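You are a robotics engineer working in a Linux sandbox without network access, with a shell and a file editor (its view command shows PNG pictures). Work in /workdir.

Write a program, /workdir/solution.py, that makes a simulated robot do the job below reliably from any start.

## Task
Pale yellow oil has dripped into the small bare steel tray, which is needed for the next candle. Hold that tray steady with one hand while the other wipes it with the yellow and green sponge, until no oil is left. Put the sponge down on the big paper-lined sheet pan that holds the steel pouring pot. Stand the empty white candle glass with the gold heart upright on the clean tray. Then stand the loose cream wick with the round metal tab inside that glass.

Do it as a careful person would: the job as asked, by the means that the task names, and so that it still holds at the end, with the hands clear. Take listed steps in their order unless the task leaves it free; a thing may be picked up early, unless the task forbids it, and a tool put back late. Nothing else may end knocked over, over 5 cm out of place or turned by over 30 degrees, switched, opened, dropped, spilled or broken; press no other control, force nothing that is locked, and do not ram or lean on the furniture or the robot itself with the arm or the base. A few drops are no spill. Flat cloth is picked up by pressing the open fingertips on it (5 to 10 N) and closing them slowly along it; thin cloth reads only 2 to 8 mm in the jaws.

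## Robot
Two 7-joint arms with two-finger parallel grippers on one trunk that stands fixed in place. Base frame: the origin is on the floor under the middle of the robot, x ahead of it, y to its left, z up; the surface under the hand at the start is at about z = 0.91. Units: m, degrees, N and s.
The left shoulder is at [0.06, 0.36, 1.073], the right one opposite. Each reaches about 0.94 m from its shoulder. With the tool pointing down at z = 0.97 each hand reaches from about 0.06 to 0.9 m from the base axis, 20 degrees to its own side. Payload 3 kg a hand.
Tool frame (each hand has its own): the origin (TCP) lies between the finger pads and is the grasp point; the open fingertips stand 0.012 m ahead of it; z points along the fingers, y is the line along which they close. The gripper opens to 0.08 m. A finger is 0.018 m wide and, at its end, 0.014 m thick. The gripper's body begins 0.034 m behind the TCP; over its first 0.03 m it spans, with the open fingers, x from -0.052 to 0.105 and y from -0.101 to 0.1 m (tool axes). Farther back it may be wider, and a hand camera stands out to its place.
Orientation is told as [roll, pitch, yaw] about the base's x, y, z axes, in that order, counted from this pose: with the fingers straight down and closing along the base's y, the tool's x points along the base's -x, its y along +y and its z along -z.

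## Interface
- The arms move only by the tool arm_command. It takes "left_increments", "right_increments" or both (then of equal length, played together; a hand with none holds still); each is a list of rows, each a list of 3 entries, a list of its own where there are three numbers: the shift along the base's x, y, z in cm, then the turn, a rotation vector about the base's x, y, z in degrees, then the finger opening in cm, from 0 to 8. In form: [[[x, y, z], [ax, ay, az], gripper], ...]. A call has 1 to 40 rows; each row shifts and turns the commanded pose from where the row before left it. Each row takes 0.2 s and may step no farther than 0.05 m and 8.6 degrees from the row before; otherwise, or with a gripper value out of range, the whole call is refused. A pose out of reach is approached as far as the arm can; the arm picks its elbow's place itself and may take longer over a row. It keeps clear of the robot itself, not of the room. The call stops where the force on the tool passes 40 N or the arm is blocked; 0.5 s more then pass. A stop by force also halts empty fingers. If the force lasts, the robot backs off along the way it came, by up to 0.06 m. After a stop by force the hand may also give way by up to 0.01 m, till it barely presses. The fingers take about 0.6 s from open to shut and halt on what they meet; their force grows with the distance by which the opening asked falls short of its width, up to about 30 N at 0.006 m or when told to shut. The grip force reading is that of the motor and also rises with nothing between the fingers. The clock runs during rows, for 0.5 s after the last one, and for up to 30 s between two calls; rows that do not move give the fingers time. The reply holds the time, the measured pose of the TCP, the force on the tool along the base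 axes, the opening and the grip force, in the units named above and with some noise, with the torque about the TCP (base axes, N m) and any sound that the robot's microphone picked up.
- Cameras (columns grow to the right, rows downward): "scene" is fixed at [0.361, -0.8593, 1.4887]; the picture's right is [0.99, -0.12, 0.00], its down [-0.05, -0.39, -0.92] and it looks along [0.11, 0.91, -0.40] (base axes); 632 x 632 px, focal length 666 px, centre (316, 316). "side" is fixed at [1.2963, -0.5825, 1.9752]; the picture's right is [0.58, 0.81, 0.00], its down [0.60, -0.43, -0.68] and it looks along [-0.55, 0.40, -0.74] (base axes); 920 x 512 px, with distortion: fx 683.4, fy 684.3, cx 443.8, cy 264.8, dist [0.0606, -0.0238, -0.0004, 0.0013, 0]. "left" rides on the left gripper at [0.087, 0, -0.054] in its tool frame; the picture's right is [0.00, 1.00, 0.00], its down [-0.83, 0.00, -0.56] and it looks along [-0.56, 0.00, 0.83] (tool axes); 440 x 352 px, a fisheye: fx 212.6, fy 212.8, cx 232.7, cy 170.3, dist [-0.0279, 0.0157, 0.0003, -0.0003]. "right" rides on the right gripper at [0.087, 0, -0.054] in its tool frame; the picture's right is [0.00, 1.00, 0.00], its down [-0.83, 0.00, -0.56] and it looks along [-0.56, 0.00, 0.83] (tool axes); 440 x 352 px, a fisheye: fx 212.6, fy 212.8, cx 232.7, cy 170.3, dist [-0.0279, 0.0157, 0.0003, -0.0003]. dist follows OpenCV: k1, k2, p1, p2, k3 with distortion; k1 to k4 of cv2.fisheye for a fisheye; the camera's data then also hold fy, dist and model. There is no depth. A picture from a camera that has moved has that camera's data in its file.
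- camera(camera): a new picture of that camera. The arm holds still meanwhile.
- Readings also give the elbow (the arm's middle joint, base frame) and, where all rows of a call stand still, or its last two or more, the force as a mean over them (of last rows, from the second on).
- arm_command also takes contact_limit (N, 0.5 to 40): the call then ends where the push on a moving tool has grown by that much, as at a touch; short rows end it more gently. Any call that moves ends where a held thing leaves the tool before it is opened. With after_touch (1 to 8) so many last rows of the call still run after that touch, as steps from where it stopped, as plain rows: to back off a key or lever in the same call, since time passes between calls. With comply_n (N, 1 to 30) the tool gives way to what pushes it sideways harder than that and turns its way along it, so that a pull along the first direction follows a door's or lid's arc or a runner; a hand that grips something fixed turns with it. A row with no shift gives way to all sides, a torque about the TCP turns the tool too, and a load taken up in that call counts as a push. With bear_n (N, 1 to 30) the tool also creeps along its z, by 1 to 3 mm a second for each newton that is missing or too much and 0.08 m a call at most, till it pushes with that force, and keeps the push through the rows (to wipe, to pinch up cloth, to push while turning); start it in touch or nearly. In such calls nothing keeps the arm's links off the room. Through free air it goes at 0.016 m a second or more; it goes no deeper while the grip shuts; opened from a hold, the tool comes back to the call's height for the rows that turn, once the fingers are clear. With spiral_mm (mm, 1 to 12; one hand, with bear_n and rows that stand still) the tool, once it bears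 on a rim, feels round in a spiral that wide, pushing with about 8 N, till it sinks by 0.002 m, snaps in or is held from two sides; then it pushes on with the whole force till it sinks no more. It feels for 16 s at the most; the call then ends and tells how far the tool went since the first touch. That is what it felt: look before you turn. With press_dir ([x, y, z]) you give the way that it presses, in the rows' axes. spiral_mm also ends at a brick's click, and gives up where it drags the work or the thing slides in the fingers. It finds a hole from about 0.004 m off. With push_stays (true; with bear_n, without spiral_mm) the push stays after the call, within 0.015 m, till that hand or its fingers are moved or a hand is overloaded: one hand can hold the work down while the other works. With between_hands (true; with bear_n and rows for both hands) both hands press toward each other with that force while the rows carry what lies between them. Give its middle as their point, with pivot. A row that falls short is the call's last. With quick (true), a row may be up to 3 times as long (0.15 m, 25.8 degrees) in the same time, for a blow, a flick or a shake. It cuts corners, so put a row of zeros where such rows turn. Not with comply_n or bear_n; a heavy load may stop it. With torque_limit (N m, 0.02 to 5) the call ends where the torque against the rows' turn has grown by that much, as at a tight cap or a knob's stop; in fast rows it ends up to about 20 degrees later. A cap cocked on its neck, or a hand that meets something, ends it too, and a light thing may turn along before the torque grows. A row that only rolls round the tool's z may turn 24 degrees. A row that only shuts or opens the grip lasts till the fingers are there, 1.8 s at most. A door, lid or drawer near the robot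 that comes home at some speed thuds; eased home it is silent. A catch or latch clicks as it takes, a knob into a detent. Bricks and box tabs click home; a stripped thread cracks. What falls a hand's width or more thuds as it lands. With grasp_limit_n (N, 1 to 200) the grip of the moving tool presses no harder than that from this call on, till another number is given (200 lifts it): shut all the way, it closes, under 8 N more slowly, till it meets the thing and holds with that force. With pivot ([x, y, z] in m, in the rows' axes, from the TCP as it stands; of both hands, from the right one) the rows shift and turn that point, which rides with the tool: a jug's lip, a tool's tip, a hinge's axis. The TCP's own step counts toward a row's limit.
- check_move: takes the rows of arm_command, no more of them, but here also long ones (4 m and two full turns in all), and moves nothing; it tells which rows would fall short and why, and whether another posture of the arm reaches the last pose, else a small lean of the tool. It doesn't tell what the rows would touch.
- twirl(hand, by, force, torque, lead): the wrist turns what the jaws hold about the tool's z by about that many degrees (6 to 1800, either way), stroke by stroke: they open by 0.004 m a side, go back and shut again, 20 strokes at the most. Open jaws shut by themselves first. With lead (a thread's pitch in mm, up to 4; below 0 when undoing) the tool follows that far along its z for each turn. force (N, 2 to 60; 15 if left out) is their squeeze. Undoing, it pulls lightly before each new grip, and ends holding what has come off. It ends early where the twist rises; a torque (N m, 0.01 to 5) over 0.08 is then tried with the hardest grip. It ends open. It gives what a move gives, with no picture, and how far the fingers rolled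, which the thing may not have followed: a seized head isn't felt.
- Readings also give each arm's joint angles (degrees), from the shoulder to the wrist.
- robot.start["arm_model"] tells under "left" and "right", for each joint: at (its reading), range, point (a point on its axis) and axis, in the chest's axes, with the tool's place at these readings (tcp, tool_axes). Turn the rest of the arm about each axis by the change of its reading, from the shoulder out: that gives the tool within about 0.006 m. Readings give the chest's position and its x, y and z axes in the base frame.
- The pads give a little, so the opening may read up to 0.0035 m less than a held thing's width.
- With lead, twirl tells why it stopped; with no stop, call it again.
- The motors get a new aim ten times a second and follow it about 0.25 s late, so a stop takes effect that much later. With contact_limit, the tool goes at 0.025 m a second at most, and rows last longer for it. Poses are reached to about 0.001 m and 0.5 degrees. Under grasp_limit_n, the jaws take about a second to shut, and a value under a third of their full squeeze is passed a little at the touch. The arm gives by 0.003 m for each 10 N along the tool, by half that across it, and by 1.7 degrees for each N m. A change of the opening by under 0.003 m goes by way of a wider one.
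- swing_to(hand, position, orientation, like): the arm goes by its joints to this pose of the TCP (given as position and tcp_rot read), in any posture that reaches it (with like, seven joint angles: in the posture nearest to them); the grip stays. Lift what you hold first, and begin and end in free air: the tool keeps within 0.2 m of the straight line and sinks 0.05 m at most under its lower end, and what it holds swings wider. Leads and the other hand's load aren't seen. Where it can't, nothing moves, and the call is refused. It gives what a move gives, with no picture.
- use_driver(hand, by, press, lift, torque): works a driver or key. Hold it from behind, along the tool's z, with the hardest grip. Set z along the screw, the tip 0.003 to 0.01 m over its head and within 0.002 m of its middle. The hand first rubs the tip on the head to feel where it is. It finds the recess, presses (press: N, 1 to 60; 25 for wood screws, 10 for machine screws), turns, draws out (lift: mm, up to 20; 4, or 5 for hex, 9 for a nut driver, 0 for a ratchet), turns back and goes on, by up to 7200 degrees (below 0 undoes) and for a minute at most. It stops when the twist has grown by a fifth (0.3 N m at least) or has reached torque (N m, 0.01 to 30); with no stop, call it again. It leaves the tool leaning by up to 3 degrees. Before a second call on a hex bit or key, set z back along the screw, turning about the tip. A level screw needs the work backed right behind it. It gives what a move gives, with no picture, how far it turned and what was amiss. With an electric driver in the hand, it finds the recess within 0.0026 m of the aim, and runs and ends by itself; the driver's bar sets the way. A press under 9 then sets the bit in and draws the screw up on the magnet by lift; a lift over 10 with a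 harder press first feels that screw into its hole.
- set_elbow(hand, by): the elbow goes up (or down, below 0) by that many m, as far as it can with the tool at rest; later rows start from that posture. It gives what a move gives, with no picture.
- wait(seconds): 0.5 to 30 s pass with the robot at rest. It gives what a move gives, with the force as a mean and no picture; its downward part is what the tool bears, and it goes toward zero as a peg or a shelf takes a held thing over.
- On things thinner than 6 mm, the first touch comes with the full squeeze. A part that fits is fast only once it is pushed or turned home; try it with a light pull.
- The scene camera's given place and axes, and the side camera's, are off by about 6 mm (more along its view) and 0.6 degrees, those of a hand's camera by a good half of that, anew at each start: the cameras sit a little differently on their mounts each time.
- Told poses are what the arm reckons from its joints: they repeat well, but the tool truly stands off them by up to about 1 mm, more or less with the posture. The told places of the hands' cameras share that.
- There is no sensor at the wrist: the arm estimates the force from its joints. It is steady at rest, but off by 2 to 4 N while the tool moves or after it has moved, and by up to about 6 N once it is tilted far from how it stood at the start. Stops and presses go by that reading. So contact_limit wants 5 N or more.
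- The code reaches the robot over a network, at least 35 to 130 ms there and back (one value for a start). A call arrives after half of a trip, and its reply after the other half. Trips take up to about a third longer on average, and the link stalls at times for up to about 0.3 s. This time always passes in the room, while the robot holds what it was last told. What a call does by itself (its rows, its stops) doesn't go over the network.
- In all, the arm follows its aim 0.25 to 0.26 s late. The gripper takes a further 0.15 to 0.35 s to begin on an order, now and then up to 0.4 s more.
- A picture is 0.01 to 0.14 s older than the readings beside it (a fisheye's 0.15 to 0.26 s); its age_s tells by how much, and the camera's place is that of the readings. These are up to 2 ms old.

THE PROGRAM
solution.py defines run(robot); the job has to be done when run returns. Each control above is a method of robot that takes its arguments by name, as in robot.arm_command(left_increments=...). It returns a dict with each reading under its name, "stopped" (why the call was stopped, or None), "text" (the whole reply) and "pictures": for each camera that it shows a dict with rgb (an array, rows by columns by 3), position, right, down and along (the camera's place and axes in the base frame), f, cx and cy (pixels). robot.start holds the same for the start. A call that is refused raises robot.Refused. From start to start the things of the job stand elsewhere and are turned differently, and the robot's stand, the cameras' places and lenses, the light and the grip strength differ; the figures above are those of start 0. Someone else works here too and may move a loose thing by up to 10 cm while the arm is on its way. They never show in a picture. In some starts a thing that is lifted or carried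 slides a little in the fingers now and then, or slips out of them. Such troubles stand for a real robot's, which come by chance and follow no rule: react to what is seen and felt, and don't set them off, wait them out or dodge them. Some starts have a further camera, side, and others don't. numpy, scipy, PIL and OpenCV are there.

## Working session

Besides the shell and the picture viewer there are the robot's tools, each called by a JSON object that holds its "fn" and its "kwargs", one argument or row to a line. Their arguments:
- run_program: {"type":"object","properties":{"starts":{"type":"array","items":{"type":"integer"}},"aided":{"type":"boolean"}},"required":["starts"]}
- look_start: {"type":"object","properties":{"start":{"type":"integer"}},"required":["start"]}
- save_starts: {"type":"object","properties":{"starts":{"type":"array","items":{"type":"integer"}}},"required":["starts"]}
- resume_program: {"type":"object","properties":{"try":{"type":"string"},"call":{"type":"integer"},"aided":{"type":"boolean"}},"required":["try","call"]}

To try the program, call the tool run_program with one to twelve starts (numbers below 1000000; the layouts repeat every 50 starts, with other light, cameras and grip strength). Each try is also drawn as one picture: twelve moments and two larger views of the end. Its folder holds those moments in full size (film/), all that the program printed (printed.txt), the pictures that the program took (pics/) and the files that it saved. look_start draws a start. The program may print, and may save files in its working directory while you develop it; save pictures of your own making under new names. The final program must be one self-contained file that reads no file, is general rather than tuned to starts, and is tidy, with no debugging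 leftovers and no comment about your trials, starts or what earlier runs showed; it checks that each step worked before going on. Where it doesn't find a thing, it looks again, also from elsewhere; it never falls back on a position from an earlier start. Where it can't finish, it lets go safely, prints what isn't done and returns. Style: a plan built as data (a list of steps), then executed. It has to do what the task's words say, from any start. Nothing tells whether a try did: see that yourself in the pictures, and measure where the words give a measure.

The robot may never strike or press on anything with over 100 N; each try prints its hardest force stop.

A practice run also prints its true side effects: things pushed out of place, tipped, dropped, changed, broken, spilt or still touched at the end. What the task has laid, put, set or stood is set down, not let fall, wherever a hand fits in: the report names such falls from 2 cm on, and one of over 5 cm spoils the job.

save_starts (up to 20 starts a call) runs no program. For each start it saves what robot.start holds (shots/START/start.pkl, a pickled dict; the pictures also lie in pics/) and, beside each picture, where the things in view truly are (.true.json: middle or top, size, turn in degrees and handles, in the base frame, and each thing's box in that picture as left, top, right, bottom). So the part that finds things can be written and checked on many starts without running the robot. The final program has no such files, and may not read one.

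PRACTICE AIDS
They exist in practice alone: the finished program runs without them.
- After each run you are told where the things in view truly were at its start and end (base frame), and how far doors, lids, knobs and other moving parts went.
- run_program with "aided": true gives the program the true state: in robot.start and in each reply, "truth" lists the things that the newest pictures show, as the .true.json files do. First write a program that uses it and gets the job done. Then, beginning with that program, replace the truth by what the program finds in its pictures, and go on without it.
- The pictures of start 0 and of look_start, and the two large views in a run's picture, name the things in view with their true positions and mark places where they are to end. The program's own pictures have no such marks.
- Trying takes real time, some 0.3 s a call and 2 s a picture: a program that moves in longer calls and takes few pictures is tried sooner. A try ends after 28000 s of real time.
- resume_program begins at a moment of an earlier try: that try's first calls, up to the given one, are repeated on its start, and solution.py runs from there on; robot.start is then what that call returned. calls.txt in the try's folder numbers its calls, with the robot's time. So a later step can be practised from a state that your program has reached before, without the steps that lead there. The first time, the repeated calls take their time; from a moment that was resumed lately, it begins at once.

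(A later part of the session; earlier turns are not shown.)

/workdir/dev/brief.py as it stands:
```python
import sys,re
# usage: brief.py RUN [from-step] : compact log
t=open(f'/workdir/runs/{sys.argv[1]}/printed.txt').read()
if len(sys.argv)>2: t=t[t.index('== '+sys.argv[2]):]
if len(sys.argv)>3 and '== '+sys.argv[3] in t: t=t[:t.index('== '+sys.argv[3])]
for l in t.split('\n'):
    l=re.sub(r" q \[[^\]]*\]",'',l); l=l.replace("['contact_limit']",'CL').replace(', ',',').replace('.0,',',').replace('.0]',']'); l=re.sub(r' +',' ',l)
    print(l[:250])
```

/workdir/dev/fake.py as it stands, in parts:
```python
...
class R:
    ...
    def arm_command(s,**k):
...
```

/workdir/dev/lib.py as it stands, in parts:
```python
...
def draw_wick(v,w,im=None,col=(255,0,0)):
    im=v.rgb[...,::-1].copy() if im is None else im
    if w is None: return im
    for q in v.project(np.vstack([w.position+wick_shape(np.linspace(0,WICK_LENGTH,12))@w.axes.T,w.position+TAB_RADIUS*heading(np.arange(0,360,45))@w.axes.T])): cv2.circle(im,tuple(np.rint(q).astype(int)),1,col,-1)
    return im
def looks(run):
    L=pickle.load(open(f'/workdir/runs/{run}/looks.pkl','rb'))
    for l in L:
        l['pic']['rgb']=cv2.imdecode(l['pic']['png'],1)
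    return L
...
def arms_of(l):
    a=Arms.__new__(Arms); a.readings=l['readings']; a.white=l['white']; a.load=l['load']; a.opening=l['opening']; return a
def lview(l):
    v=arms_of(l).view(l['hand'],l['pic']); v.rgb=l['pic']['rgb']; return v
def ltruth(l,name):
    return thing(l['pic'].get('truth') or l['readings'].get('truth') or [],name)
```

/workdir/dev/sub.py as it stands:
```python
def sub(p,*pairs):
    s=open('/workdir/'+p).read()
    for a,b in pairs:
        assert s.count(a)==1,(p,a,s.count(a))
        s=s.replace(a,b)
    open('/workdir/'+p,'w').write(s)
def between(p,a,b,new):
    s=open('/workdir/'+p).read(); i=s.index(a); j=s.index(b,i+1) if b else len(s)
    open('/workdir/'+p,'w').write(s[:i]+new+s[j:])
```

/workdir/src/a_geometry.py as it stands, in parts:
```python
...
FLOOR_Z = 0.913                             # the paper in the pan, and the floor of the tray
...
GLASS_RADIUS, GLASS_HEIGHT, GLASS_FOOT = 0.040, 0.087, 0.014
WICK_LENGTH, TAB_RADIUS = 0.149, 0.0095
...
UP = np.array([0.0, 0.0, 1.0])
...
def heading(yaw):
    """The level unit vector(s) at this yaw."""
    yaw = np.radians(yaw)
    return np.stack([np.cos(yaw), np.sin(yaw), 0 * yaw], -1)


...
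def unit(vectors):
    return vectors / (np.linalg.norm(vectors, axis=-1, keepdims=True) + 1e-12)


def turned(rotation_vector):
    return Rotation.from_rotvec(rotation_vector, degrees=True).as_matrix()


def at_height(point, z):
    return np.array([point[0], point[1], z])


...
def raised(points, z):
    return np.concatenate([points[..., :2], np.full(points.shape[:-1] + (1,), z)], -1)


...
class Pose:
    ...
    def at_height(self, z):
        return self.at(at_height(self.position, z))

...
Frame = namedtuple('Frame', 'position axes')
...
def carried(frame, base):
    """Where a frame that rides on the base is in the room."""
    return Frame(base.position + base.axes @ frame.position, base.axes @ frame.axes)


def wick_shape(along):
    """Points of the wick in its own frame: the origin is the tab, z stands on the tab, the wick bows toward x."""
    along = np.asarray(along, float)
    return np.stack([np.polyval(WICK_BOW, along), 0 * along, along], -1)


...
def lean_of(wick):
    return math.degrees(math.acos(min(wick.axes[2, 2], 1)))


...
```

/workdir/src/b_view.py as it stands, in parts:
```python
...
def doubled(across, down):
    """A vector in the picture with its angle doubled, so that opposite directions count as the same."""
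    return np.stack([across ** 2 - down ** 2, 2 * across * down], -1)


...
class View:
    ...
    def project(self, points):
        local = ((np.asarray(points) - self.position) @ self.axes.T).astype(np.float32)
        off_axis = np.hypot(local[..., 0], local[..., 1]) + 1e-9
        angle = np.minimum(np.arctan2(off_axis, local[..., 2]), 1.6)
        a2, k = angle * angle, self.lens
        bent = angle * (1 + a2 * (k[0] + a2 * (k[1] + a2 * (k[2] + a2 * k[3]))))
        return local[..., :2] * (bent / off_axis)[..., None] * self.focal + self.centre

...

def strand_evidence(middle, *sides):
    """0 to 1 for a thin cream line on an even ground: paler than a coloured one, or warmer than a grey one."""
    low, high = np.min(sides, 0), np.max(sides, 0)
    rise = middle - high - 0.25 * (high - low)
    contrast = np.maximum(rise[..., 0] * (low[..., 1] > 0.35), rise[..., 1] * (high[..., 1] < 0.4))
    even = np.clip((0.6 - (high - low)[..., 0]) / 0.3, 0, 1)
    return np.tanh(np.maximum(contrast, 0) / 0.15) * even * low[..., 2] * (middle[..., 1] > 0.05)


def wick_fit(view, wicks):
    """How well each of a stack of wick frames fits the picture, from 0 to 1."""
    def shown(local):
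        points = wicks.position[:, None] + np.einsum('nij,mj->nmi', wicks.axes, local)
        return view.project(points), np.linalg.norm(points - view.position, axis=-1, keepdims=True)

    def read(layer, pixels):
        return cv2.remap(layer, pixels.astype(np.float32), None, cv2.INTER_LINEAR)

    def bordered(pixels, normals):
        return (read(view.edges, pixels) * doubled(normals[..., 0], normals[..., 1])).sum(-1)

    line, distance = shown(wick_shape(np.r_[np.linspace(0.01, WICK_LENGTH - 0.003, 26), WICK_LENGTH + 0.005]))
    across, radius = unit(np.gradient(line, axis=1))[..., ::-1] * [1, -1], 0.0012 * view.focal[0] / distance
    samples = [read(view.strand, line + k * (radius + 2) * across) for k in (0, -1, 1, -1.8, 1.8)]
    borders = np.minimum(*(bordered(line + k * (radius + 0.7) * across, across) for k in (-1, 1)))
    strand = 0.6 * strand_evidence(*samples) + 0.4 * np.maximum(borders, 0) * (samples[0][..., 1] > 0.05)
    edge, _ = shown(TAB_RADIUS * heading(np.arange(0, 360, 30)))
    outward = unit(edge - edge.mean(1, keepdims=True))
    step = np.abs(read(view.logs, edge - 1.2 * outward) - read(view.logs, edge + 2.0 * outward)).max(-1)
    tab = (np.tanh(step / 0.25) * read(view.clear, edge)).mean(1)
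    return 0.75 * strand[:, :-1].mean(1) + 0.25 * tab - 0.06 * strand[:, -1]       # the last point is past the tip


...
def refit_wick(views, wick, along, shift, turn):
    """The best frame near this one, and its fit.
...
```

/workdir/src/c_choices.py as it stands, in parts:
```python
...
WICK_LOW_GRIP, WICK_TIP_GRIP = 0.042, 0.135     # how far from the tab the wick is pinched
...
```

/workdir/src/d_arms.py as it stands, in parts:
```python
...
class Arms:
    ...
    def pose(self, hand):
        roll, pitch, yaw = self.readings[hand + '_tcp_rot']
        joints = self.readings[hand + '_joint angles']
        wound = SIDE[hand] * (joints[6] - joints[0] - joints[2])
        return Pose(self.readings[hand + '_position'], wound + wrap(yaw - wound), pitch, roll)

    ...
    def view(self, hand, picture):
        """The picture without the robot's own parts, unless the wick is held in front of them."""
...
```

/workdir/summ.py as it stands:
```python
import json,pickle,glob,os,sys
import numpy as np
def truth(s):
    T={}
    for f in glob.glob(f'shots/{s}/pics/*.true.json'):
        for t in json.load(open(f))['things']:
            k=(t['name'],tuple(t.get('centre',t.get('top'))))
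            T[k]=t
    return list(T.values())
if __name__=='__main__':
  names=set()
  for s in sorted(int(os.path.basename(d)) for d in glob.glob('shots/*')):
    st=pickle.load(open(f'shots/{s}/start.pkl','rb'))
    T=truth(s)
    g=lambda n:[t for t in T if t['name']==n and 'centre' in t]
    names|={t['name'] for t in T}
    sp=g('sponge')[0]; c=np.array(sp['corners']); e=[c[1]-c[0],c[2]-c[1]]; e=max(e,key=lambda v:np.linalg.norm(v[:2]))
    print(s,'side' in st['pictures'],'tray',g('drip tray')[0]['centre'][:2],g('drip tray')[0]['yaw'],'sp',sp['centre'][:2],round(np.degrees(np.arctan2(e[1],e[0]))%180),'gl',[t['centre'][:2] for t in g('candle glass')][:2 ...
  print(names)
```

```bash
cd /workdir && python dev/brief.py 015_start8 take_wick | head -55; echo; python dev/brief.py 015_start1 take_sponge
```

```text
== take_wick t=84.9 sp[0.694,-0.199,0.929] y0.945 t tr[0.462,0.078,0.915] y-108.0 t0 gl[0.466,0.08,0.957] y-73.0 t0 wi[0.799,-0.127,0.918] y-91.0 t93 gl[0.768,0.043,0.956] y-91.0 t0
 87.9 r n9 [0.7654,-0.1359,1.0363] [-13,-12,-0] e0.9 F [1,1.9,-0.3] w 0.0246 0.0 
 87.9 l n5 [0.381,0.5001,1.2204] [-45,0,-0] e1.1 F [0.5,-0.8,2.4] w 0.04 0.0 
 > find_lying_wick [16] tab[0.7234,-0.1259,0.9215] z[1,-0.01,-0.05] x[-0.01,-1,-0] mid[0.7987,-0.1305,0.9176] fit [0.88,0.88,0.62,0.57,0.54,0.46] 
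 89.7 r n4 [0.766,-0.1351,0.9438] [-13,-12,0] e1.1 F [-1.4,0.4,-1.5] w 0.0246 0.0 
 91.5 r n7 [0.7653,-0.1351,0.9274] [-13,-12,0] e8.4 F [0.5,0,0.7] w 0.0246 0.3 CL stopped in row 6 (right hand): touch,as far along as the tool got 
 92.4 r n1 [0.7651,-0.1351,0.9284] [-12,-12,0] e0.6 F [1.4,0.5,-0.9] w 0.0246 0.0 
 93.5 r n0 [0.7651,-0.1355,0.9284] [-12,-12,-0] e0.4 F [1.6,1.5,-0.7] w 0.001 35.3 
 94.8 r n3 [0.7654,-0.1352,0.9773] [-13,-12,0] e0.3 F [1.2,0.5,-1.7] w 0.001 35.1 
== hand_wick_over t=94.8 sp[0.694,-0.199,0.929] y0.945 t tr[0.462,0.078,0.915] y-108.0 t0 gl[0.466,0.08,0.957] y-73.0 t0 wi[0.799,-0.13,0.968] y-90.0 t92 gl[0.768,0.043,0.956] y-91.0 t0
 98.4 r n13 [0.4805,-0.1202,1.0602] [63,-45,0] e0.6 F [0.9,1.6,-1.2] w 0.001 34.5 
 98.4 l n14 [0.5013,0.0517,1.1728] [-118,-60,23] e1.2 F [1.5,2.3,4.3] w 0.04 0.1 
 99.8 l n3 [0.5487,0.0022,1.1308] [-118,-60,24] e0.4 F [1.9,3.5,4.3] w 0.04 0.1 
 101.3 l n3 [0.4518,0.0146,1.1101] [-119,-60,24] e0.3 F [1.8,1.8,5.9] w 0.04 0.1 
 > refit_wick [17,18] tab[0.4685,-0.1542,1.0308] z[0.18,0.86,0.48] x[0.96,-0.25,0.08] mid[0.4861,-0.0905,1.0675] 0.402 fit in tab[0.4656,-0.1484,1.0309] z[0.2,0.85,0.49] x[0.95,-0.28,0.11] mid[0.4842,-0.0853,1.0681] T[([0.483,-0.086,1.069],61)]
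 103.8 l n7 [0.5001,-0.0349,1.0972] [-118,-60,23] e1.0 F [2.7,1.6,4.3] w 0.04 0.1 
 105.4 l n0 [0.5001,-0.0346,1.0964] [-118,-60,23] e0.9 F [1.9,2.5,4.2] w 0.001 35.6 
stand the wick in the glass: the wick has left the right hand
== take_wick t=105.4 sp[0.694,-0.199,0.929] y0.945 t tr[0.462,0.078,0.915] y-108.0 t0 gl[0.466,0.08,0.957] y-73.0 t0 wi[0.484,-0.086,1.07] y-8.0 t61 gl[0.768,0.043,0.956] y-91.0 t0
 109.2 r n10 [0.4606,-0.1205,1.1492] [10,5,0] e0.9 F [-0.2,-0.4,-0.5] w 0.0246 0.1 
 109.2 l n15 [0.3793,0.4991,1.2201] [-45,-0,0] e1.1 F [-0.3,0.8,1.6] w 0.0016 35.0 
 > find_lying_wick [19] None fit [0.5,0.49,0.48,0.48,0.33,0.31] 
 111.1 r n3 [0.42,-0.1991,1.1502] [10,5,0] e0.9 F [1.1,2.2,-0.3] w 0.0246 0.0 
 111.1 l n1 [0.3803,0.4993,1.2201] [-45,-0,0] e0.8 F [-0.1,0.5,1.9] w 0.0016 35.1 
 > find_lying_wick [20] None fit [0.49,0.48,0.46,0.45,0.43,0.36] 
 113.8 r n6 [0.6404,-0.1503,1.1503] [10,5,0] e0.6 F [2.4,-0.1,-0.1] w 0.0246 0.0 
 113.8 l n1 [0.38,0.501,1.2204] [-45,0,0] e1.1 F [0.6,0.3,1.7] w 0.0016 34.2 
 > find_lying_wick [21] None fit [0.37,0.36,0.35,0.31,0.19,0.19] 
 116.9 r n9 [0.4196,0.0998,1.15] [10,5,-0] e0.4 F [-1.4,0.2,-0.5] w 0.0246 0.0 
 116.9 l n1 [0.3806,0.4995,1.2193] [-45,-0,0] e1.0 F [0.4,-1,1.4] w 0.0016 34.7 
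 > find_lying_wick [22] None fit [0.4,0.29,0.27,0.27,0.26,0.23] 
 119.4 r n5 [0.619,0.0834,1.1493] [10,5,0] e0.8 F [-1.5,1.3,-1.2] w 0.0246 0.0 
 119.4 l n1 [0.3795,0.5003,1.2202] [-45,-0,0] e0.6 F [-0.1,0.1,0.3] w 0.0016 34.8 
 > find_lying_wick [23] None fit [0.43,0.4,0.39,0.39,0.37,0.36] 
 122.2 r n7 [0.4595,-0.1206,1.0909] [50,5,0] e1.3 F [0.7,1.2,-1.3] w 0.0246 0.1 
 122.2 l n1 [0.3801,0.4994,1.22] [-45,-0,0] e0.6 F [-1.8,0.1,0.4] w 0.0016 35.1 
 > find_lying_wick [24] None fit [0.5,0.5,0.5,0.48,0.41,0.29] 
 124.3 r n3 [0.4196,-0.1997,1.0898] [50,5,-0] e0.5 F [-1,1.9,-1] w 0.0246 0.0 
 124.3 l n1 [0.3802,0.4996,1.22] [-45,-0,0] e0.4 F [-1.5,0.3,1.5] w 0.0016 34.8 
 > find_lying_wick [25] None fit [0.49,0.47,0.4,0.38,0.33,0.28] 
 126.8 r n6 [0.641,-0.1501,1.0898] [50,5,0] e1.0 F [1.1,0.6,-1.5] w 0.0246 0.1 
 126.8 l n1 [0.3804,0.501,1.2203] [-45,0,-0] e1.1 F [-0.1,0.5,1.6] w 0.0016 35.0 
 > find_lying_wick [26] None fit [0.26,0.17,0.15,0.15,0.14,0.13] 
 130.2 r n9 [0.4191,0.1003,1.0894] [50,5,0] e1.1 F [-0.1,0.9,0.2] w 0.0246 0.0 
 130.2 l n1 [0.3793,0.4999,1.2203] [-45,0,-0] e0.8 F [0.1,0.7,2.3] w 0.0016 35.2 
 > find_lying_wick [27] None fit [0.41,0.37,0.34,0.33,0.33,0.31] 
 132.7 r n6 [0.6354,0.0966,1.0894] [50,5,0] e0.7 F [-0.8,1.4,0.7] w 0.0246 0.2 
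 132.7 l n1 [0.3805,0.4993,1.2191] [-45,-0,-0] e1.2 F [0.3,-0.5,2.3] w 0.0016 35.3 
 > find_lying_wick [28] None fit [0.43,0.43,0.38,0.37,0.36,0.35] 
stand the wick in the glass: the wick can't be seen
Not done: stand the wick in the glass; take the hands away
END t 132.7


== take_sponge t=2.5 sp[0.569,-0.128,0.926] y0.942 t tr[0.52,0.13,0.915] y-90.0 t0 gl[0.816,-0.009,0.956] y-91.0 t0 wi[0.849,-0.077,0.918] y-91.0 t93 gl[0.818,0.093,0.956] y-91.0 t0
 6.4 r n6 [0.5699,-0.1267,1.0365] [-5,-18,0] e0.6 F [-0.7,-0.3,-0.9] w 0.08 0.0 
 6.4 l n9 [0.38,0.4999,1.2195] [-45,0,0] e0.5 F [1.9,-0.1,-0.8] w 0.08 0.0 
 > find_sponge [4] [0.5732,-0.1253,175.3752] fit 0.82 
 7.5 r n2 [0.5731,-0.1253,0.9634] [-5,-18,0] e0.4 F [-1,-1.1,0.6] w 0.08 0.1 
 9.5 r n7 [0.573,-0.1255,0.9368] [-5,-18,-0] e0.4 F [0.4,0.1,0.4] w 0.08 0.1 CL 
 11.1 r n0 [0.5729,-0.1253,0.9379] [-5,-18,-0] e1.1 F [-0.3,-0.2,0.4] w 0.0552 1.6 stopped in row 2 (right hand): the held thing left the tool; the commanded pose is now the measured one 
 12.6 r n0 [0.5729,-0.1254,0.9375] [-5,-18,-0] e0.4 F [-0.4,-0.1,1.2] w 0.0796 0.1 
wipe the oil out of the tray: the right hand didn't close on the sponge
 14.4 r n6 [0.5729,-0.1253,1.0405] [-5,-18,-0] e0.5 F [-0.4,-0.3,-1] w 0.0796 0.0 
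== take_sponge t=14.4 sp[0.569,-0.126,0.926] y0.942 t tr[0.52,0.13,0.915] y-90.0 t0 gl[0.816,-0.009,0.956] y-91.0 t0 wi[0.849,-0.077,0.918] y-91.0 t93 gl[0.818,0.093,0.956] y-91.0 t0
 15.4 r n1 [0.5735,-0.1253,1.0369] [-5,-18,0] e0.3 F [-1.4,-0.4,-0.4] w 0.0796 0.0 
 15.4 l n1 [0.3797,0.5004,1.2204] [-45,0,0] e0.6 F [1.5,0,-0.8] w 0.08 0.1 
 > find_sponge [5] [0.5729,-0.1222,174.8535] fit 0.82 
 16.5 r n2 [0.5727,-0.1217,0.9634] [-5,-18,-0] e0.6 F [-1.4,-1.5,-0.1] w 0.0796 0.0 
 18.5 r n7 [0.5733,-0.1226,0.9367] [-5,-18,0] e0.7 F [-1.2,-1.9,0] w 0.0796 0.1 CL 
 20.1 r n0 [0.5731,-0.1221,0.9376] [-5,-18,0] e1.0 F [0.2,-1.4,2.6] w 0.0348 9.0 
 21.9 r n2 [0.5724,-0.1229,0.9857] [-5,-18,-0] e1.6 F [0,-1,1.1] w 0.0432 5.4 stopped in row 2 (right hand): the held thing left the tool; the commanded pose is now the measured one 
wipe the oil out of the tray: a move was stopped: stopped in row 2 (right hand): the held thing left the tool; the commanded pose is now the measured one
Not done: wipe the oil out of the tray; put the sponge down on the sheet pan; stand the glass on the tray; stand the wick in the glass; take the hands away
END t 21.9
```

```bash
cd /workdir && ls runs/015_start8 runs/015_start8/film; sed -n 1,200p runs/015_start8/calls.txt | cut -c1-200 | sed -n 60,95p; grep -n "105.4" runs/015_start8/printed.txt | cut -c1-300
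```

```text
runs/015_start8:
calls.txt
film
film.png
looks.pkl
pics
printed.txt
solution.py

runs/015_start8/film:
00_0s.png
01_13s.png
02_25s.png
03_40s.png
04_50s.png
05_62s.png
06_74s.png
07_85s.png
08_98s.png
09_109s.png
10_124s.png
11_133s.png
60 92.4 s arm_command
61 93.5 s arm_command
62 94.8 s arm_command
63 98.4 s arm_command
64 99.8 s arm_command
65 99.9 s camera
66 101.3 s arm_command
67 101.4 s camera
68 103.8 s arm_command
69 105.4 s arm_command
70 109.2 s arm_command
71 109.3 s camera
72 111.1 s arm_command
73 111.2 s camera
74 113.8 s arm_command
75 113.9 s camera
76 116.9 s arm_command
77 117.0 s camera
78 119.4 s arm_command
79 119.5 s camera
80 122.2 s arm_command
81 122.3 s camera
82 124.3 s arm_command
83 124.4 s camera
84 126.8 s arm_command
85 126.9 s camera
86 130.2 s arm_command
87 130.3 s camera
88 132.7 s arm_command
89 132.8 s camera
99:    105.4 l n0 [0.5001, -0.0346, 1.0964] [-118.0, -60.0, 23.0] e0.9 F [1.9, 2.5, 4.2] w 0.001 35.6 q [121, -26, -81, 130, 59, 28, -120]   
101:== take_wick t=105.4 sp[0.694, -0.199, 0.929] y0.945 t tr[0.462, 0.078, 0.915] y-108.0 t0 gl[0.466, 0.08, 0.957] y-73.0 t0 wi[0.484, -0.086, 1.07] y-8.0 t61 gl[0.768, 0.043, 0.956] y-91.0 t0
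```

```bash
cd /workdir && cat > solution.py <<'EOF'
def run(robot):
    def p(tag, r): print(tag, r['time_s'], 'L', r['left_grip_width'], r['left_finger_force'], 'R', r['right_grip_width'], r['right_finger_force'], r['stopped'] if 'stopped' in r else '')
    p('start', robot.start)
    z = [[0,0,0],[0,0,0]]
    for k in range(3):
        p('wait', robot.wait(seconds=0.5))
    p('open right', robot.arm_command(right_increments=[z+[3]]*2))
    for k in range(2):
        p('wait', robot.wait(seconds=0.5))
    p('back', robot.arm_command(right_increments=[[[-0.7,-1.5,1.7],[0,0,0],3]]*4))
    p('shut right', robot.arm_command(right_increments=[z+[0]]*2))
    for k in range(4):
        p('wait', robot.wait(seconds=0.5))
    print(robot.wait(seconds=0.5)['text'])
EOF
```

```text
(no output)
```

{"fn": "resume_program", "kwargs": {
  "try": "015_start8",
  "call": 69
}}

```text
start 8: the program ran to its end; ended at 121 s after 13 calls; force stops 0; side effects: wick a1 is still touched; picture: runs/016_start8/film.png
truly, at the start (base frame, m): sponge middle [0.538, -0.232, 0.926]; drip tray middle [0.462, 0.078, 0.915], turned -108.0 degrees; front sheet pan top [0.785, -0.124, 0.912], turned -91.0 degrees; candle glass middle [0.766, -0.059, 0.956], turned -91.0 degrees; drip tray top [0.465, 0.077, 0.912], turned -108.0 degrees; tabbed wick middle [0.799, -0.127, 0.918], turned -91.0 degrees; candle glass middle [0.768, 0.043, 0.956], turned -91.0 degrees; curled label strip middle [0.682, -0.019, 0.927], turned -91.0 degrees; pouring pot middle [0.869, -0.02, 0.972], turned 89.0 degrees; kitchen scale tare button middle [0.644, 0.415, 0.929], slid to -0.0 (shut 0.0, open 0.002); stirring stick middle [0.79, -0.294, 0.914], turned -3.0 degrees; stirring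 stick middle [0.788, -0.243, 0.914], turned -2.0 degrees; sheet pan middle [0.785, -0.124, 0.923], turned -91.0 degrees; parchment liner middle [0.793, -0.124, 0.914], its own corners [[0.64, 0.087, 0.913], [0.635, -0.331, 0.913], [0.939, -0.313, 0.932], [0.943, 0.061, 0.93]], 100% lying open
truly, at the end (base frame, m): sponge middle [0.694, -0.199, 0.929]; drip tray middle [0.462, 0.078, 0.915], turned -108.0 degrees; front sheet pan top [0.785, -0.124, 0.912], turned -91.0 degrees; candle glass middle [0.466, 0.08, 0.957], turned -73.0 degrees; drip tray top [0.465, 0.077, 0.912], turned -108.0 degrees; tabbed wick middle [0.485, -0.087, 1.071], turned -7.0 degrees; curled label strip middle [0.682, -0.019, 0.928], turned -91.0 degrees; candle glass middle [0.768, 0.043, 0.956], turned -91.0 degrees; sheet pan middle [0.785, -0.124, 0.923], turned -91.0 degrees; parchment liner middle [0.794, -0.124, 0.914], its own corners [[0.64, 0.087, 0.913], [0.635, -0.331, 0.913], [0.939, -0.313, 0.932], [0.943, 0.061, 0.93]], 100% lying open; pouring pot middle [0.869, -0.02, 0.972], turned 89.0 degrees; stirring stick middle [0.788, -0.243, 0.914], turned -2.0 degrees; stirring stick middle [0.79, -0.294, 0.914], turned -3.0 degrees
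truly, parts that move: kitchen scale tare button slides from 0 (shut) to 2 (open) mm: -0 at the start, -0 to -0 on the way, -0 at the end; thermometer key slides from 0 (shut) to 2 (open) mm: -0 at the start, -0 to -0 on the way, -0 at the end
start 105.4 L 0.001 35.1 R 0.0003 33.2 None
wait 106.5 L 0.0013 35.0 R 0.0006 33.7 None
wait 107.5 L 0.0013 34.9 R 0.0006 32.9 None
wait 108.6 L 0.0013 35.0 R 0.0006 34.0 None
open right 110.0 L 0.0016 35.1 R 0.0294 0.0 None
wait 111.1 L 0.0016 34.7 R 0.0294 0.0 None
wait 112.2 L 0.0016 34.7 R 0.0294 0.1 None
back 113.7 L 0.0016 34.9 R 0.0294 0.1 None
shut right 115.1 L 0.0016 35.0 R 0.0 27.0 None
wait 116.2 L 0.0016 34.9 R 0.0 27.4 None
wait 117.3 L 0.0016 35.0 R 0.0 27.0 None
wait 118.4 L 0.0016 34.5 R 0.0 27.0 None
wait 119.5 L 0.0016 35.5 R 0.0 26.8 None
time_s: 120.6
left_position: [0.5, -0.0352, 1.0975]
left_tcp_rot: [23.1, -59.9, -117.7]
left_wrist_force: [3.2, 1.3, 3.2]
left_mean force: [3.25, 1.26, 3.26]
left_moment: [0.67, 0.15, -0.25]
left_grip_width: 0.0016
left_finger_force: 34.7
left_joint angles: [121.7, -26.3, -81.5, 130.6, 59.9, 28.4, -120.4]
left_elbow: [0.197, 0.4269, 1.362]
right_position: [0.4519, -0.1802, 1.1284]
right_tcp_rot: [0.3, -45.1, 62.8]
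right_wrist_force: [1.8, 1.8, 0.7]
right_mean force: [1.98, 1.83, 0.77]
right_moment: [-0.06, 0.13, 0.11]
right_grip_width: 0.0
right_finger_force: 27.2
right_joint angles: [1.4, -37.0, 14.1, 153.6, 62.0, 46.9, -86.6]
right_elbow: [-0.0669, -0.3428, 1.3729]
chest position: [0.0002, 0.0001, 1.0729]
chest axes: [[1.0, 0.0, 0.0], [0.0, 1.0, 0.0], [0.0, 0.0, 1.0]]
```

```bash
cd /workdir && for r in 013_start0 013_start2 013_start3 014_start0 014_start7 014_start9 015_start4 015_start5 015_start6 015_start8 015_start9; do echo $r; python dev/brief.py $r take_sponge hold_tray | grep -E " r n| l n" | tail -3 | cut -c1-170; done; grep -l "held thing" runs/*/printed.txt
```

```text
013_start0
 11.0 r n7 [0.3924,-0.0689,0.9365] [141,-18,0] e0.9 F [-1.7,-0.1,-1.3] w 0.0799 0.1 CL 
 13.2 r n0 [0.3923,-0.0689,0.9373] [141,-18,-0] e0.8 F [-1.8,0,0.6] w 0.0414 6.8 
 14.2 r n2 [0.3914,-0.069,0.9863] [141,-18,0] e0.8 F [-1.3,0.2,-2.8] w 0.0412 5.5 
013_start2
 10.3 r n7 [0.3677,-0.1467,0.9372] [125,-18,-0] e0.7 F [-0.1,-0.5,-0.2] w 0.08 0.0 CL 
 11.7 r n0 [0.3681,-0.1467,0.9378] [125,-18,-0] e0.7 F [-0.4,-0.3,2.3] w 0.0417 6.4 
 12.6 r n2 [0.3665,-0.1471,0.9855] [125,-18,-0] e1.6 F [-0.3,0.3,0.2] w 0.0415 5.5 
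013_start3
 10.4 l n7 [0.5138,-0.026,0.9364] [1,-18,0] e1.3 F [1.1,1,0.5] w 0.0799 0.1 CL 
 12.3 l n0 [0.5139,-0.0264,0.9369] [1,-18,0] e0.6 F [0.6,1,3] w 0.0415 6.7 
 13.3 l n2 [0.5134,-0.0274,0.9864] [1,-18,-0] e0.7 F [1.7,0.2,0.2] w 0.0411 6.2 
014_start0
 11.2 r n7 [0.3926,-0.0736,0.9368] [141,-18,0] e0.4 F [-1.1,-0.2,-1.5] w 0.0799 0.1 CL 
 13.4 r n0 [0.3929,-0.0737,0.9375] [141,-18,0] e0.8 F [-2.1,-0.1,0.4] w 0.0414 6.8 
 14.4 r n2 [0.3922,-0.0741,0.9866] [140,-18,0] e0.5 F [-2.8,-0.3,-3.3] w 0.0412 6.0 
014_start7
 10.7 l n7 [0.4045,-0.0911,0.9373] [-20,-18,-0] e0.3 F [0.2,1.3,-0.2] w 0.0799 0.1 CL 
 12.1 l n0 [0.4046,-0.0913,0.9379] [-20,-18,-0] e0.6 F [1.6,0.8,3.6] w 0.0418 6.3 
 13.1 l n2 [0.4043,-0.0907,0.985] [-20,-18,-0] e2.1 F [2.5,1.4,0.8] w 0.0418 6.0 
014_start9
 10.1 r n7 [0.4218,-0.0963,0.9367] [2,-18,0] e0.6 F [0.1,1.3,0.8] w 0.0801 0.1 CL 
 11.9 r n0 [0.4221,-0.0961,0.938] [2,-18,0] e1.3 F [0.4,1.8,2.9] w 0.042 6.5 
 12.9 r n2 [0.4205,-0.0971,0.9863] [2,-18,0] e1.3 F [-0.7,1.9,-1.2] w 0.0417 6.3 
015_start4
 14.3 r n7 [0.4601,-0.1367,0.9367] [48,-18,-0] e0.8 F [-1.7,0.8,2.2] w 0.08 0.1 CL 
 16.2 r n0 [0.4603,-0.1369,0.9374] [48,-18,-0] e0.8 F [-0.5,1,3.9] w 0.042 5.5 
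 17.2 r n2 [0.4584,-0.1368,0.9861] [48,-18,-0] e1.4 F [-1.7,0.1,-0.8] w 0.0417 5.5 
015_start5
 9.4 r n7 [0.3989,-0.1152,0.9373] [45,-18,-0] e0.5 F [-0.7,-0.1,0.5] w 0.0801 0.1 CL 
 10.7 r n0 [0.3989,-0.1152,0.9378] [45,-18,-0] e0.5 F [-0.9,-0.5,1.9] w 0.0426 5.8 
 11.7 r n2 [0.3982,-0.1145,0.986] [45,-18,0] e1.2 F [0.1,1,-2.7] w 0.0423 5.4 
015_start6
 10.6 l n7 [0.4026,-0.2471,0.9372] [-81,-18,0] e1.2 F [0.7,0.1,-0.7] w 0.0801 0.0 CL 
 12.1 l n0 [0.4028,-0.2474,0.938] [-82,-18,0] e0.9 F [1.1,-0.7,2.2] w 0.0417 6.4 
 13.1 l n2 [0.4034,-0.2479,0.9856] [-81,-18,0] e1.4 F [0.2,1.3,-0.8] w 0.0414 5.3 
015_start8
 11.0 r n7 [0.5413,-0.228,0.9368] [122,-18,-0] e0.6 F [1.9,1,0.1] w 0.08 0.1 CL 
 12.9 r n0 [0.5416,-0.2283,0.9375] [122,-18,-0] e0.8 F [1.8,1.5,1.9] w 0.041 6.9 
 13.9 r n2 [0.5399,-0.2287,0.9859] [122,-18,0] e1.5 F [-0.5,0.2,-3.4] w 0.0406 5.8 
015_start9
 10.2 r n7 [0.4198,-0.096,0.9368] [3,-18,0] e0.8 F [-0.3,0.9,0.6] w 0.0801 0.1 CL 
 12.1 r n0 [0.42,-0.0958,0.9377] [3,-18,0] e0.9 F [0.1,1.7,3.2] w 0.042 6.6 
 13.1 r n2 [0.4202,-0.0964,0.9868] [3,-18,0] e0.3 F [-0.6,1.2,-0.7] w 0.0417 6.1 
runs/015_start1/printed.txt
```

```bash
cd /workdir && cat > dev/t10.py <<'EOF'
from lib import *
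ims=[]
for run,ks in (('015_start5',[21,22,23,24,30,31]),):
    L=looks(run)
    for k in ks:
        l=L[k]; print(k,l['step'],l['hand'],[(t['centre'],t['tilt'],t.get('yaw')) for t in ltruth(l,'tabbed wick')])
        ims.append(cv2.resize(l['pic']['rgb'][...,::-1],None,fx=1.4,fy=1.4))
cv2.imwrite('/tmp/m.png',np.vstack([np.hstack(ims[:3]),np.hstack(ims[3:])]))
print(ltruth(L[24],'tabbed wick'))
EOF
cd dev && python t10.py
```

```text
21 stand_wick_in_glass left [([0.472, 0.126, 1.024], 1, 60.0)]
22 check_wick_in_glass left [([0.473, 0.126, 1.005], 0, 60.0)]
23 take_wick right [([0.484, 0.145, 1.003], 18, 60.0)]
24 take_wick right [([0.484, 0.145, 1.003], 18, 60.0)]
30 take_wick right [([0.478, 0.141, 0.995], 34, 38.0)]
31 take_wick right [([0.478, 0.141, 0.995], 34, 38.0)]
[{'name': 'tabbed wick', 'centre': [0.484, 0.145, 1.003], 'size': [0.027, 0.019, 0.153], 'yaw': 60.0, 'tilt': 18, 'foot_top_z': [0.926, 1.08]}]
```

View /tmp/m.png

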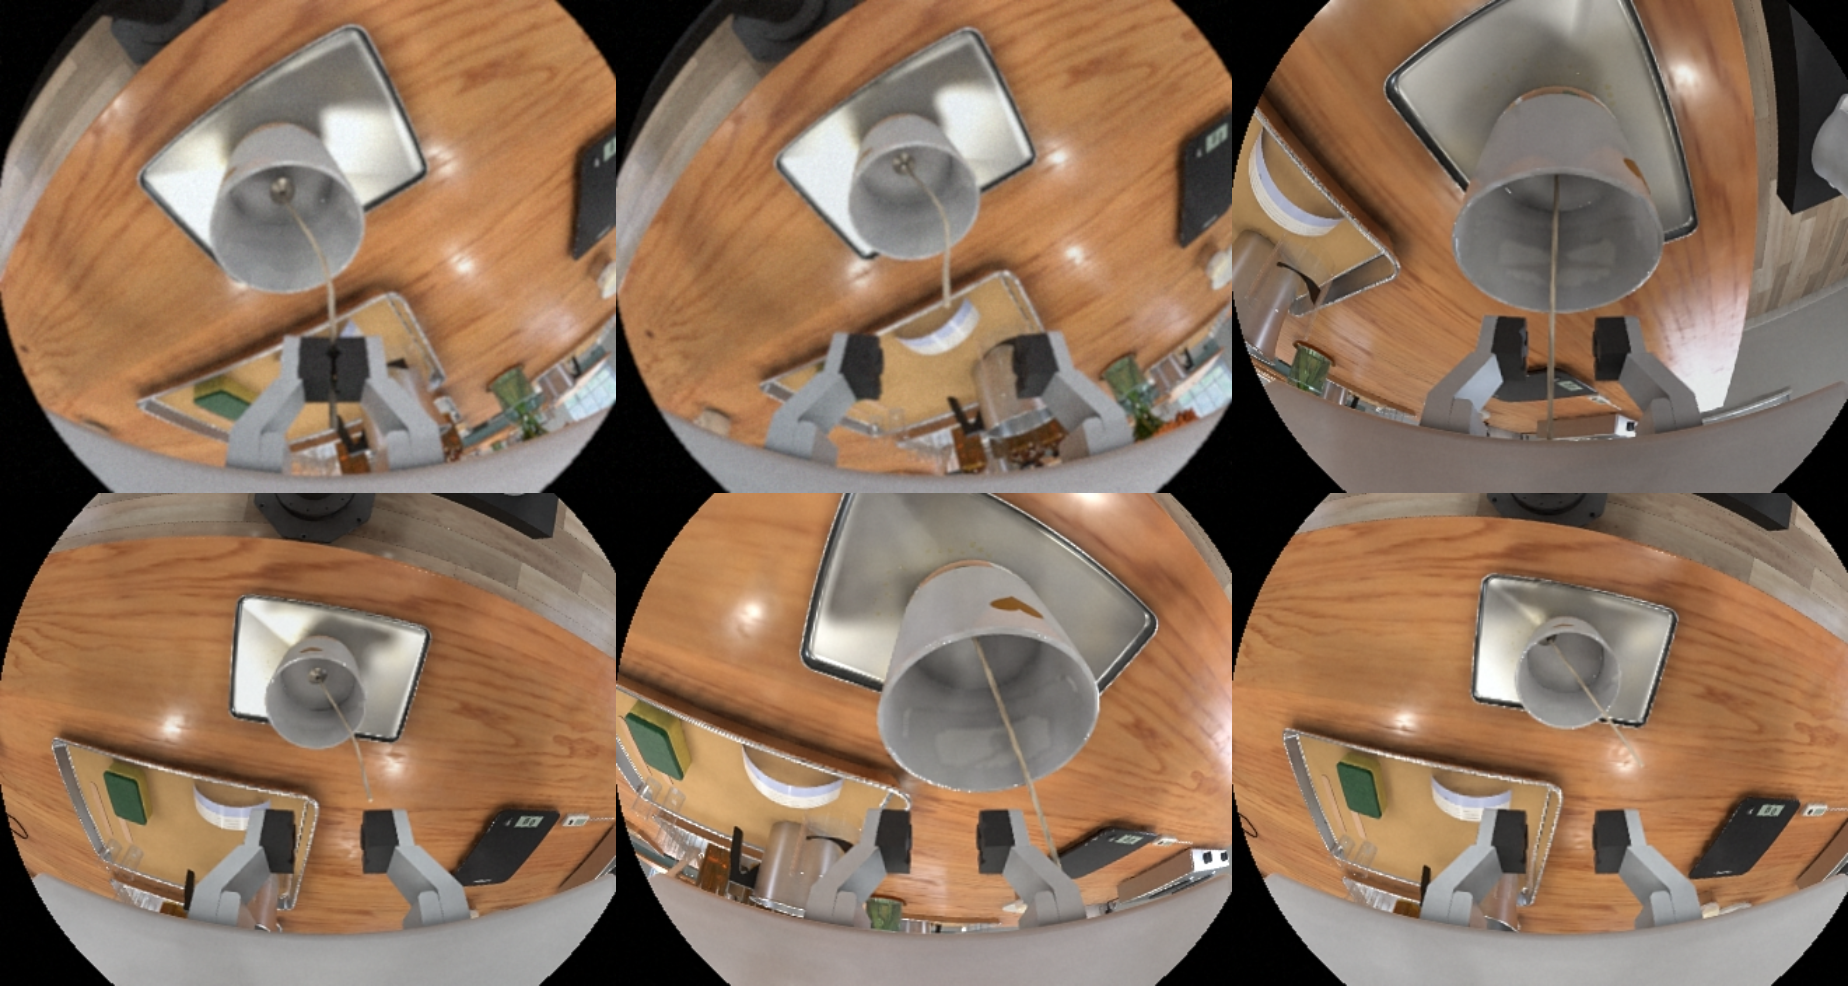

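```bash
cd /workdir && cat > dev/t11.py <<'EOF'
from lib import *
def wicks_in_glass(glass, tabs, rim_yaws, spins):
    tabs = raised(glass + tabs, FLOOR_Z + GLASS_FOOT + 0.004)
    along = unit(at_height(glass, FLOOR_Z + GLASS_HEIGHT) + (GLASS_RADIUS - 0.004) * heading(rim_yaws) - tabs)
    across = unit(np.cross(along, heading(rim_yaws)))
    down = np.cross(across, along)
    return Frame(tabs, np.stack([down, across, along], -1) @ turned(spins[:, None] * UP) @ turned([0, -10, 0]))
def find_leaning(views, glass):
    random = np.random.default_rng(0); n = 30000
    wicks = wicks_in_glass(glass, 0.027 * np.sqrt(random.random((n, 1))) * heading(360 * random.random(n))[:, :2], 360 * random.random(n), 360 * random.random(n))
    rough = sum(wick_fit(view, wicks) for view in views)
    out = [refit_wick(views, Frame(wicks.position[k], wicks.axes[k]), 0.086, [0.002, 0.002, 0.002], [5, 5, 25]) for k in np.argsort(-rough)[:6]]
    print('   ', [round(o[1], 2) for o in out])
    return max(out, key=lambda o: o[1])
L=looks('015_start5'); ims=[]
for ks in ([22],[23,24],[30,31],[16]):
    V=[lview(L[k]) for k in ks]; t=time.time()
    w,fit=find_leaning(V,np.array([0.471,0.123]))
    print(ks,L[ks[0]]['step'],round(fit,2),np.round(w.position+w.axes@[0.004,0,0.0755],3),round(lean_of(w)),[(t['centre'],t['tilt']) for t in ltruth(L[ks[0]],'tabbed wick')],round(time.time()-t,1))
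    ims+=[cv2.resize(draw_wick(v,w),None,fx=1.4,fy=1.4) for v in V]
cv2.imwrite('/tmp/m.png',np.vstack([np.hstack(ims[:3]),np.hstack(ims[3:6])]))
EOF
cd dev && python t11.py
```

```text
    [0.24, 0.24, 0.22, 0.22, 0.23, 0.23]
[22] check_wick_in_glass 0.24 [0.496 0.116 0.996] 26 [([0.473, 0.126, 1.005], 0)] 0.7
    [0.5, 0.38, 0.49, 0.47, 0.38, 0.49]
[23, 24] take_wick 0.5 [0.485 0.147 0.999] 17 [([0.484, 0.145, 1.003], 18)] 1.2
    [0.37, 0.41, 0.37, 0.37, 0.32, 0.37]
[30, 31] take_wick 0.41 [0.487 0.151 0.981] 51 [([0.478, 0.141, 0.995], 34)] 1.2
    [0.21, 0.19, 0.2, 0.21, 0.2, 0.21]
[16] check_glass_on_tray 0.21 [0.501 0.132 1.003] 19 [([0.799, -0.077, 0.918], 93)] 0.6
```

```bash
cd /workdir && cat > dev/t12.py <<'EOF'
from lib import *
np.set_printoptions(linewidth=250,precision=2,suppress=True)
L=looks('015_start5'); l=L[22]; view=lview(l)
w,fit=refit_wick([view],Frame(*l['job']['wick']),0,[0.004,0.004,0.003],[4,4,10]); print(fit)
wicks=Frame(w.position[None],w.axes[None])
def shown(local):
    points = wicks.position[:, None] + np.einsum('nij,mj->nmi', wicks.axes, local)
    return view.project(points), np.linalg.norm(points - view.position, axis=-1, keepdims=True)
def read(layer, pixels): return cv2.remap(layer, pixels.astype(np.float32), None, cv2.INTER_LINEAR)
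def bordered(pixels, normals): return (read(view.edges, pixels) * doubled(normals[..., 0], normals[..., 1])).sum(-1)
line, distance = shown(wick_shape(np.r_[np.linspace(0.01, WICK_LENGTH - 0.003, 26), WICK_LENGTH + 0.005]))
across, radius = unit(np.gradient(line, axis=1))[..., ::-1] * [1, -1], 0.0012 * view.focal[0] / distance
samples = [read(view.strand, line + k * (radius + 2) * across) for k in (0, -1, 1, -1.8, 1.8)]
print('r',radius[0,:,0]); print('ev',strand_evidence(*samples)[0])
print('bord',np.minimum(*(bordered(line + k * (radius + 0.7) * across, across) for k in (-1, 1)))[0])
for c in (0,1):
    for s in samples: print(c,s[0,:,c])
im=cv2.resize(view.rgb[...,::-1],None,fx=5,fy=5,interpolation=cv2.INTER_CUBIC); im2=im.copy()
for q in line[0]: cv2.circle(im2,tuple(np.rint(q*5+2).astype(int)),2,(255,0,0),-1)
cv2.imwrite('/tmp/m.png',np.hstack([im[400:1200,780:1380],im2[400:1200,780:1380]]))
EOF
cd dev && python t12.py
```

```text
0.32917621678303205
r [1.06 1.08 1.1  1.13 1.15 1.18 1.2  1.23 1.26 1.29 1.32 1.35 1.39 1.42 1.46 1.5  1.54 1.58 1.62 1.67 1.72 1.77 1.82 1.87 1.93 1.98 2.07]
ev [0.   0.02 0.31 0.   0.   0.   0.   0.   0.   0.   0.   0.   0.52 0.44 0.61 0.62 0.   0.   0.   0.   0.   0.79 0.99 0.45 0.   0.   0.  ]
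bord [ 0.33  0.5   0.19  0.44  0.77  0.6   0.11  0.36  0.38  0.73  0.77  0.8   0.7   0.61  0.6   0.18  0.58  0.79  0.45 -0.09 -0.01  0.64  0.88  0.89  0.8   0.84 -0.57]
0 [-0.35 -0.4  -0.34 -0.25 -0.16 -0.13 -0.15 -0.12 -0.09 -0.07 -0.04  0.03  0.03  0.05  0.04  0.05  0.13  0.19  0.16  0.21  0.14  0.04  0.02  0.01  0.05 -0.02 -0.04]
0 [-0.19 -0.22 -0.09 -0.   -0.   -0.03 -0.11 -0.17 -0.22 -0.24 -0.26 -0.18 -0.12 -0.05  0.01  0.    0.06  0.08  0.12  0.16  0.16 -0.24 -0.43 -0.52 -0.73 -1.39  0.06]
0 [-0.3  -0.24 -0.14 -0.    0.05  0.06  0.08 -0.   -0.09 -0.13 -0.21 -0.13 -0.11 -0.    0.04  0.1   0.11  0.13  0.17  0.21 -0.27 -0.4  -0.6  -0.74 -0.81 -0.38 -0.18]
0 [-0.34 -0.14  0.02  0.03  0.03  0.   -0.1  -0.18 -0.22 -0.24 -0.23 -0.2  -0.13 -0.05 -0.01 -0.02  0.04  0.08  0.13  0.19  0.18 -0.23 -0.54 -0.62 -0.81 -1.29  0.13]
0 [-0.28 -0.16 -0.06 -0.01  0.04  0.07  0.06  0.02 -0.11 -0.17 -0.21 -0.14 -0.09  0.    0.07  0.13  0.12  0.15  0.21  0.1  -0.42 -0.56 -0.71 -0.98 -1.58 -0.66 -0.53]
1 [0.09 0.09 0.07 0.02 0.02 0.03 0.02 0.02 0.02 0.03 0.03 0.04 0.05 0.05 0.05 0.05 0.05 0.03 0.04 0.02 0.11 0.21 0.19 0.18 0.14 0.15 0.22]
1 [ 0.07  0.05 -0.02 -0.02 -0.03 -0.02 -0.02 -0.03 -0.03 -0.04 -0.05 -0.04 -0.05 -0.06 -0.07 -0.06 -0.07 -0.07 -0.06 -0.07 -0.01  0.48  0.58  0.58  0.63  0.8   0.11]
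1 [ 0.08  0.07  0.   -0.04 -0.07 -0.06 -0.06 -0.06 -0.06 -0.04 -0.05 -0.04 -0.04 -0.03 -0.06 -0.06 -0.04 -0.05 -0.06 -0.02  0.51  0.61  0.67  0.6   0.4   0.32  0.3 ]
1 [ 0.05 -0.02 -0.07 -0.06 -0.05 -0.05 -0.06 -0.06 -0.06 -0.05 -0.07 -0.07 -0.07 -0.07 -0.09 -0.08 -0.08 -0.08 -0.08 -0.08 -0.06  0.46  0.74  0.72  0.72  0.76  0.05]
1 [ 0.06  0.01 -0.03 -0.05 -0.07 -0.05 -0.08 -0.07 -0.05 -0.06 -0.09 -0.09 -0.07 -0.09 -0.08 -0.09 -0.08 -0.09 -0.08  0.13  0.67  0.7   0.73  0.72  0.84  0.47  0.47]
```

View /tmp/m.png

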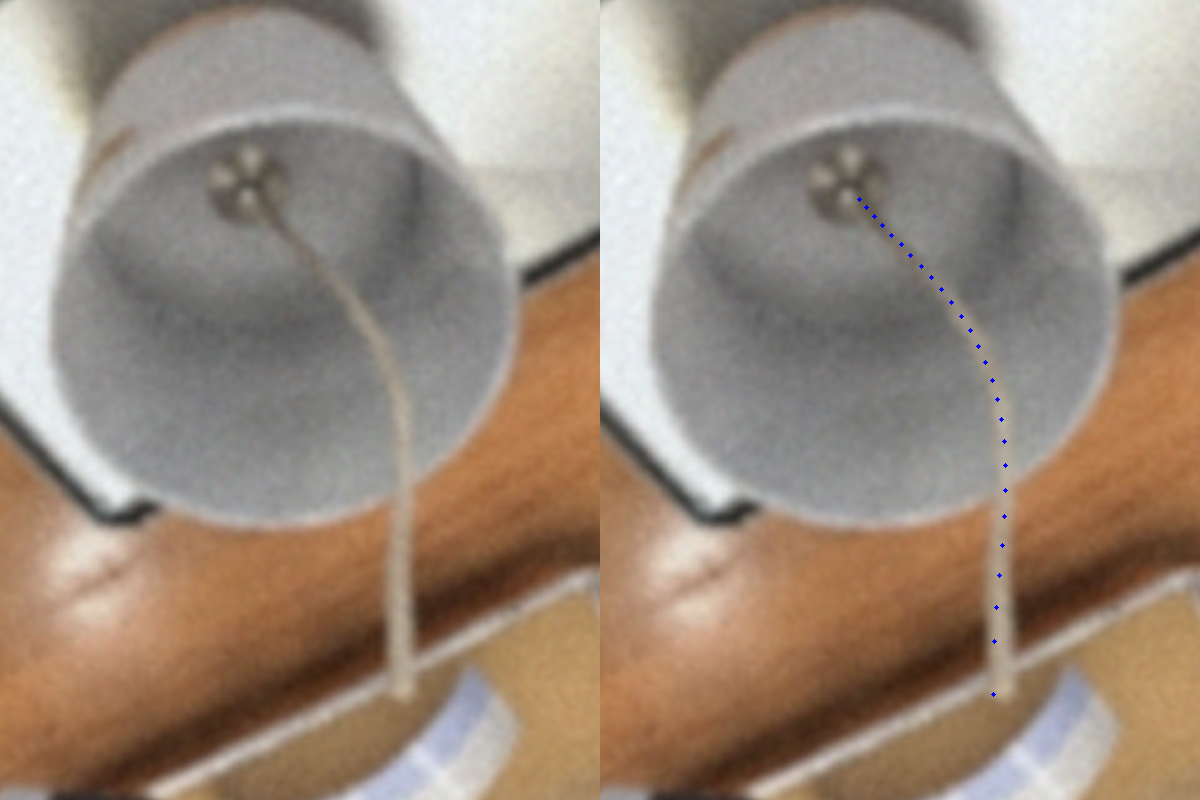

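```bash
cd /workdir && python - <<'EOF'
import sys; sys.path.insert(0,'dev')
from sub import *
sub('src/b_view.py',
('''def strand_evidence(middle, *sides):''','''def is_cream(middle, *sides):
    """Whether a line is warm in colour, or at least warmer than a cool ground."""
    return middle[..., 1] > np.minimum(np.max(sides, 0)[..., 1] + 0.035, 0.05)


def strand_evidence(middle, *sides):'''),
("* even * low[..., 2] * (middle[..., 1] > 0.05)","* even * low[..., 2] * is_cream(middle, *sides)"),
("np.maximum(borders, 0) * (samples[0][..., 1] > 0.05)","np.maximum(borders, 0) * is_cream(*samples)"))
EOF
cd dev && python t12.py | head -1; python t11.py
cat > t13.py <<'EOF'
from lib import *
import re
for run in sorted(glob.glob('/workdir/runs/01[345]_*')):
    run=os.path.basename(run); L=looks(run); out=[]
    for k,l in enumerate(L):
        if l['step']=='check_wick_in_glass':
            w,fit=refit_wick([lview(l)],Frame(*l['job']['wick']),0,[0.004,0.004,0.003],[4,4,10]); out.append(('chk',round(fit,2),round(lean_of(w))))
        if l['step']=='stand_wick_in_glass':
            a=arms_of(l); w,fit=refit_wick([lview(l)],carried(Frame(*l['job']['held_wick']),a.pose('left')),WICK_TIP_GRIP,[.003]*3,[5,3,5]); out.append(('hang',round(fit,2),round(lean_of(w))))
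        if l['step']=='check_glass_on_tray' and l['hand']=='right':
            g=l['job']['glass']; w,fit=refit_wick([lview(l)],Frame(at_height(g,0.928),turned(60*UP)),0,[0.004,0.004,0.003],[4,4,10]); out.append(('null',round(fit,2)))
    print(run,out)
EOF
python t13.py
```

```text
0.482260881445744
    [0.3, 0.26, 0.3, 0.29, 0.29, 0.28]
[22] check_wick_in_glass 0.3 [0.493 0.141 1.001] 22 [([0.473, 0.126, 1.005], 0)] 0.7
    [0.5, 0.38, 0.49, 0.47, 0.38, 0.49]
[23, 24] take_wick 0.5 [0.485 0.147 0.999] 17 [([0.484, 0.145, 1.003], 18)] 1.3
    [0.37, 0.41, 0.37, 0.37, 0.32, 0.37]
[30, 31] take_wick 0.41 [0.487 0.151 0.981] 51 [([0.478, 0.141, 0.995], 34)] 1.3
    [0.21, 0.2, 0.2, 0.21, 0.2, 0.21]
[16] check_glass_on_tray 0.21 [0.501 0.132 1.003] 19 [([0.799, -0.077, 0.918], 93)] 0.6
013_start0 [('null', 0.04), ('null', 0.08)]
013_start2 [('null', 0.1), ('null', 0.1)]
013_start3 [('null', 0.09), ('null', 0.08)]
014_start0 [('null', 0.08), ('hang', 0.58, 5), ('hang', 0.5, 0), ('hang', 0.6, 1), ('chk', 0.58, 0), ('chk', 0.37, 2), ('chk', 0.38, 1)]
014_start7 [('null', 0.1), ('hang', 0.56, 5), ('hang', 0.5, 0), ('hang', 0.55, 1), ('chk', 0.53, 1), ('chk', 0.42, 2), ('chk', 0.31, 3)]
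014_start9 []
015_start1 []
015_start4 [('null', 0.09), ('hang', 0.48, 1), ('hang', 0.5, 2), ('chk', 0.49, 0)]
015_start5 [('null', 0.08), ('hang', 0.44, 1), ('hang', 0.48, 1), ('chk', 0.48, 1)]
015_start6 [('null', 0.09), ('hang', 0.47, 2), ('hang', 0.54, 0), ('chk', 0.53, 1)]
015_start8 [('null', 0.09)]
015_start9 [('null', 0.09), ('hang', 0.43, 0), ('hang', 0.49, 1), ('chk', 0.48, 2)]
```

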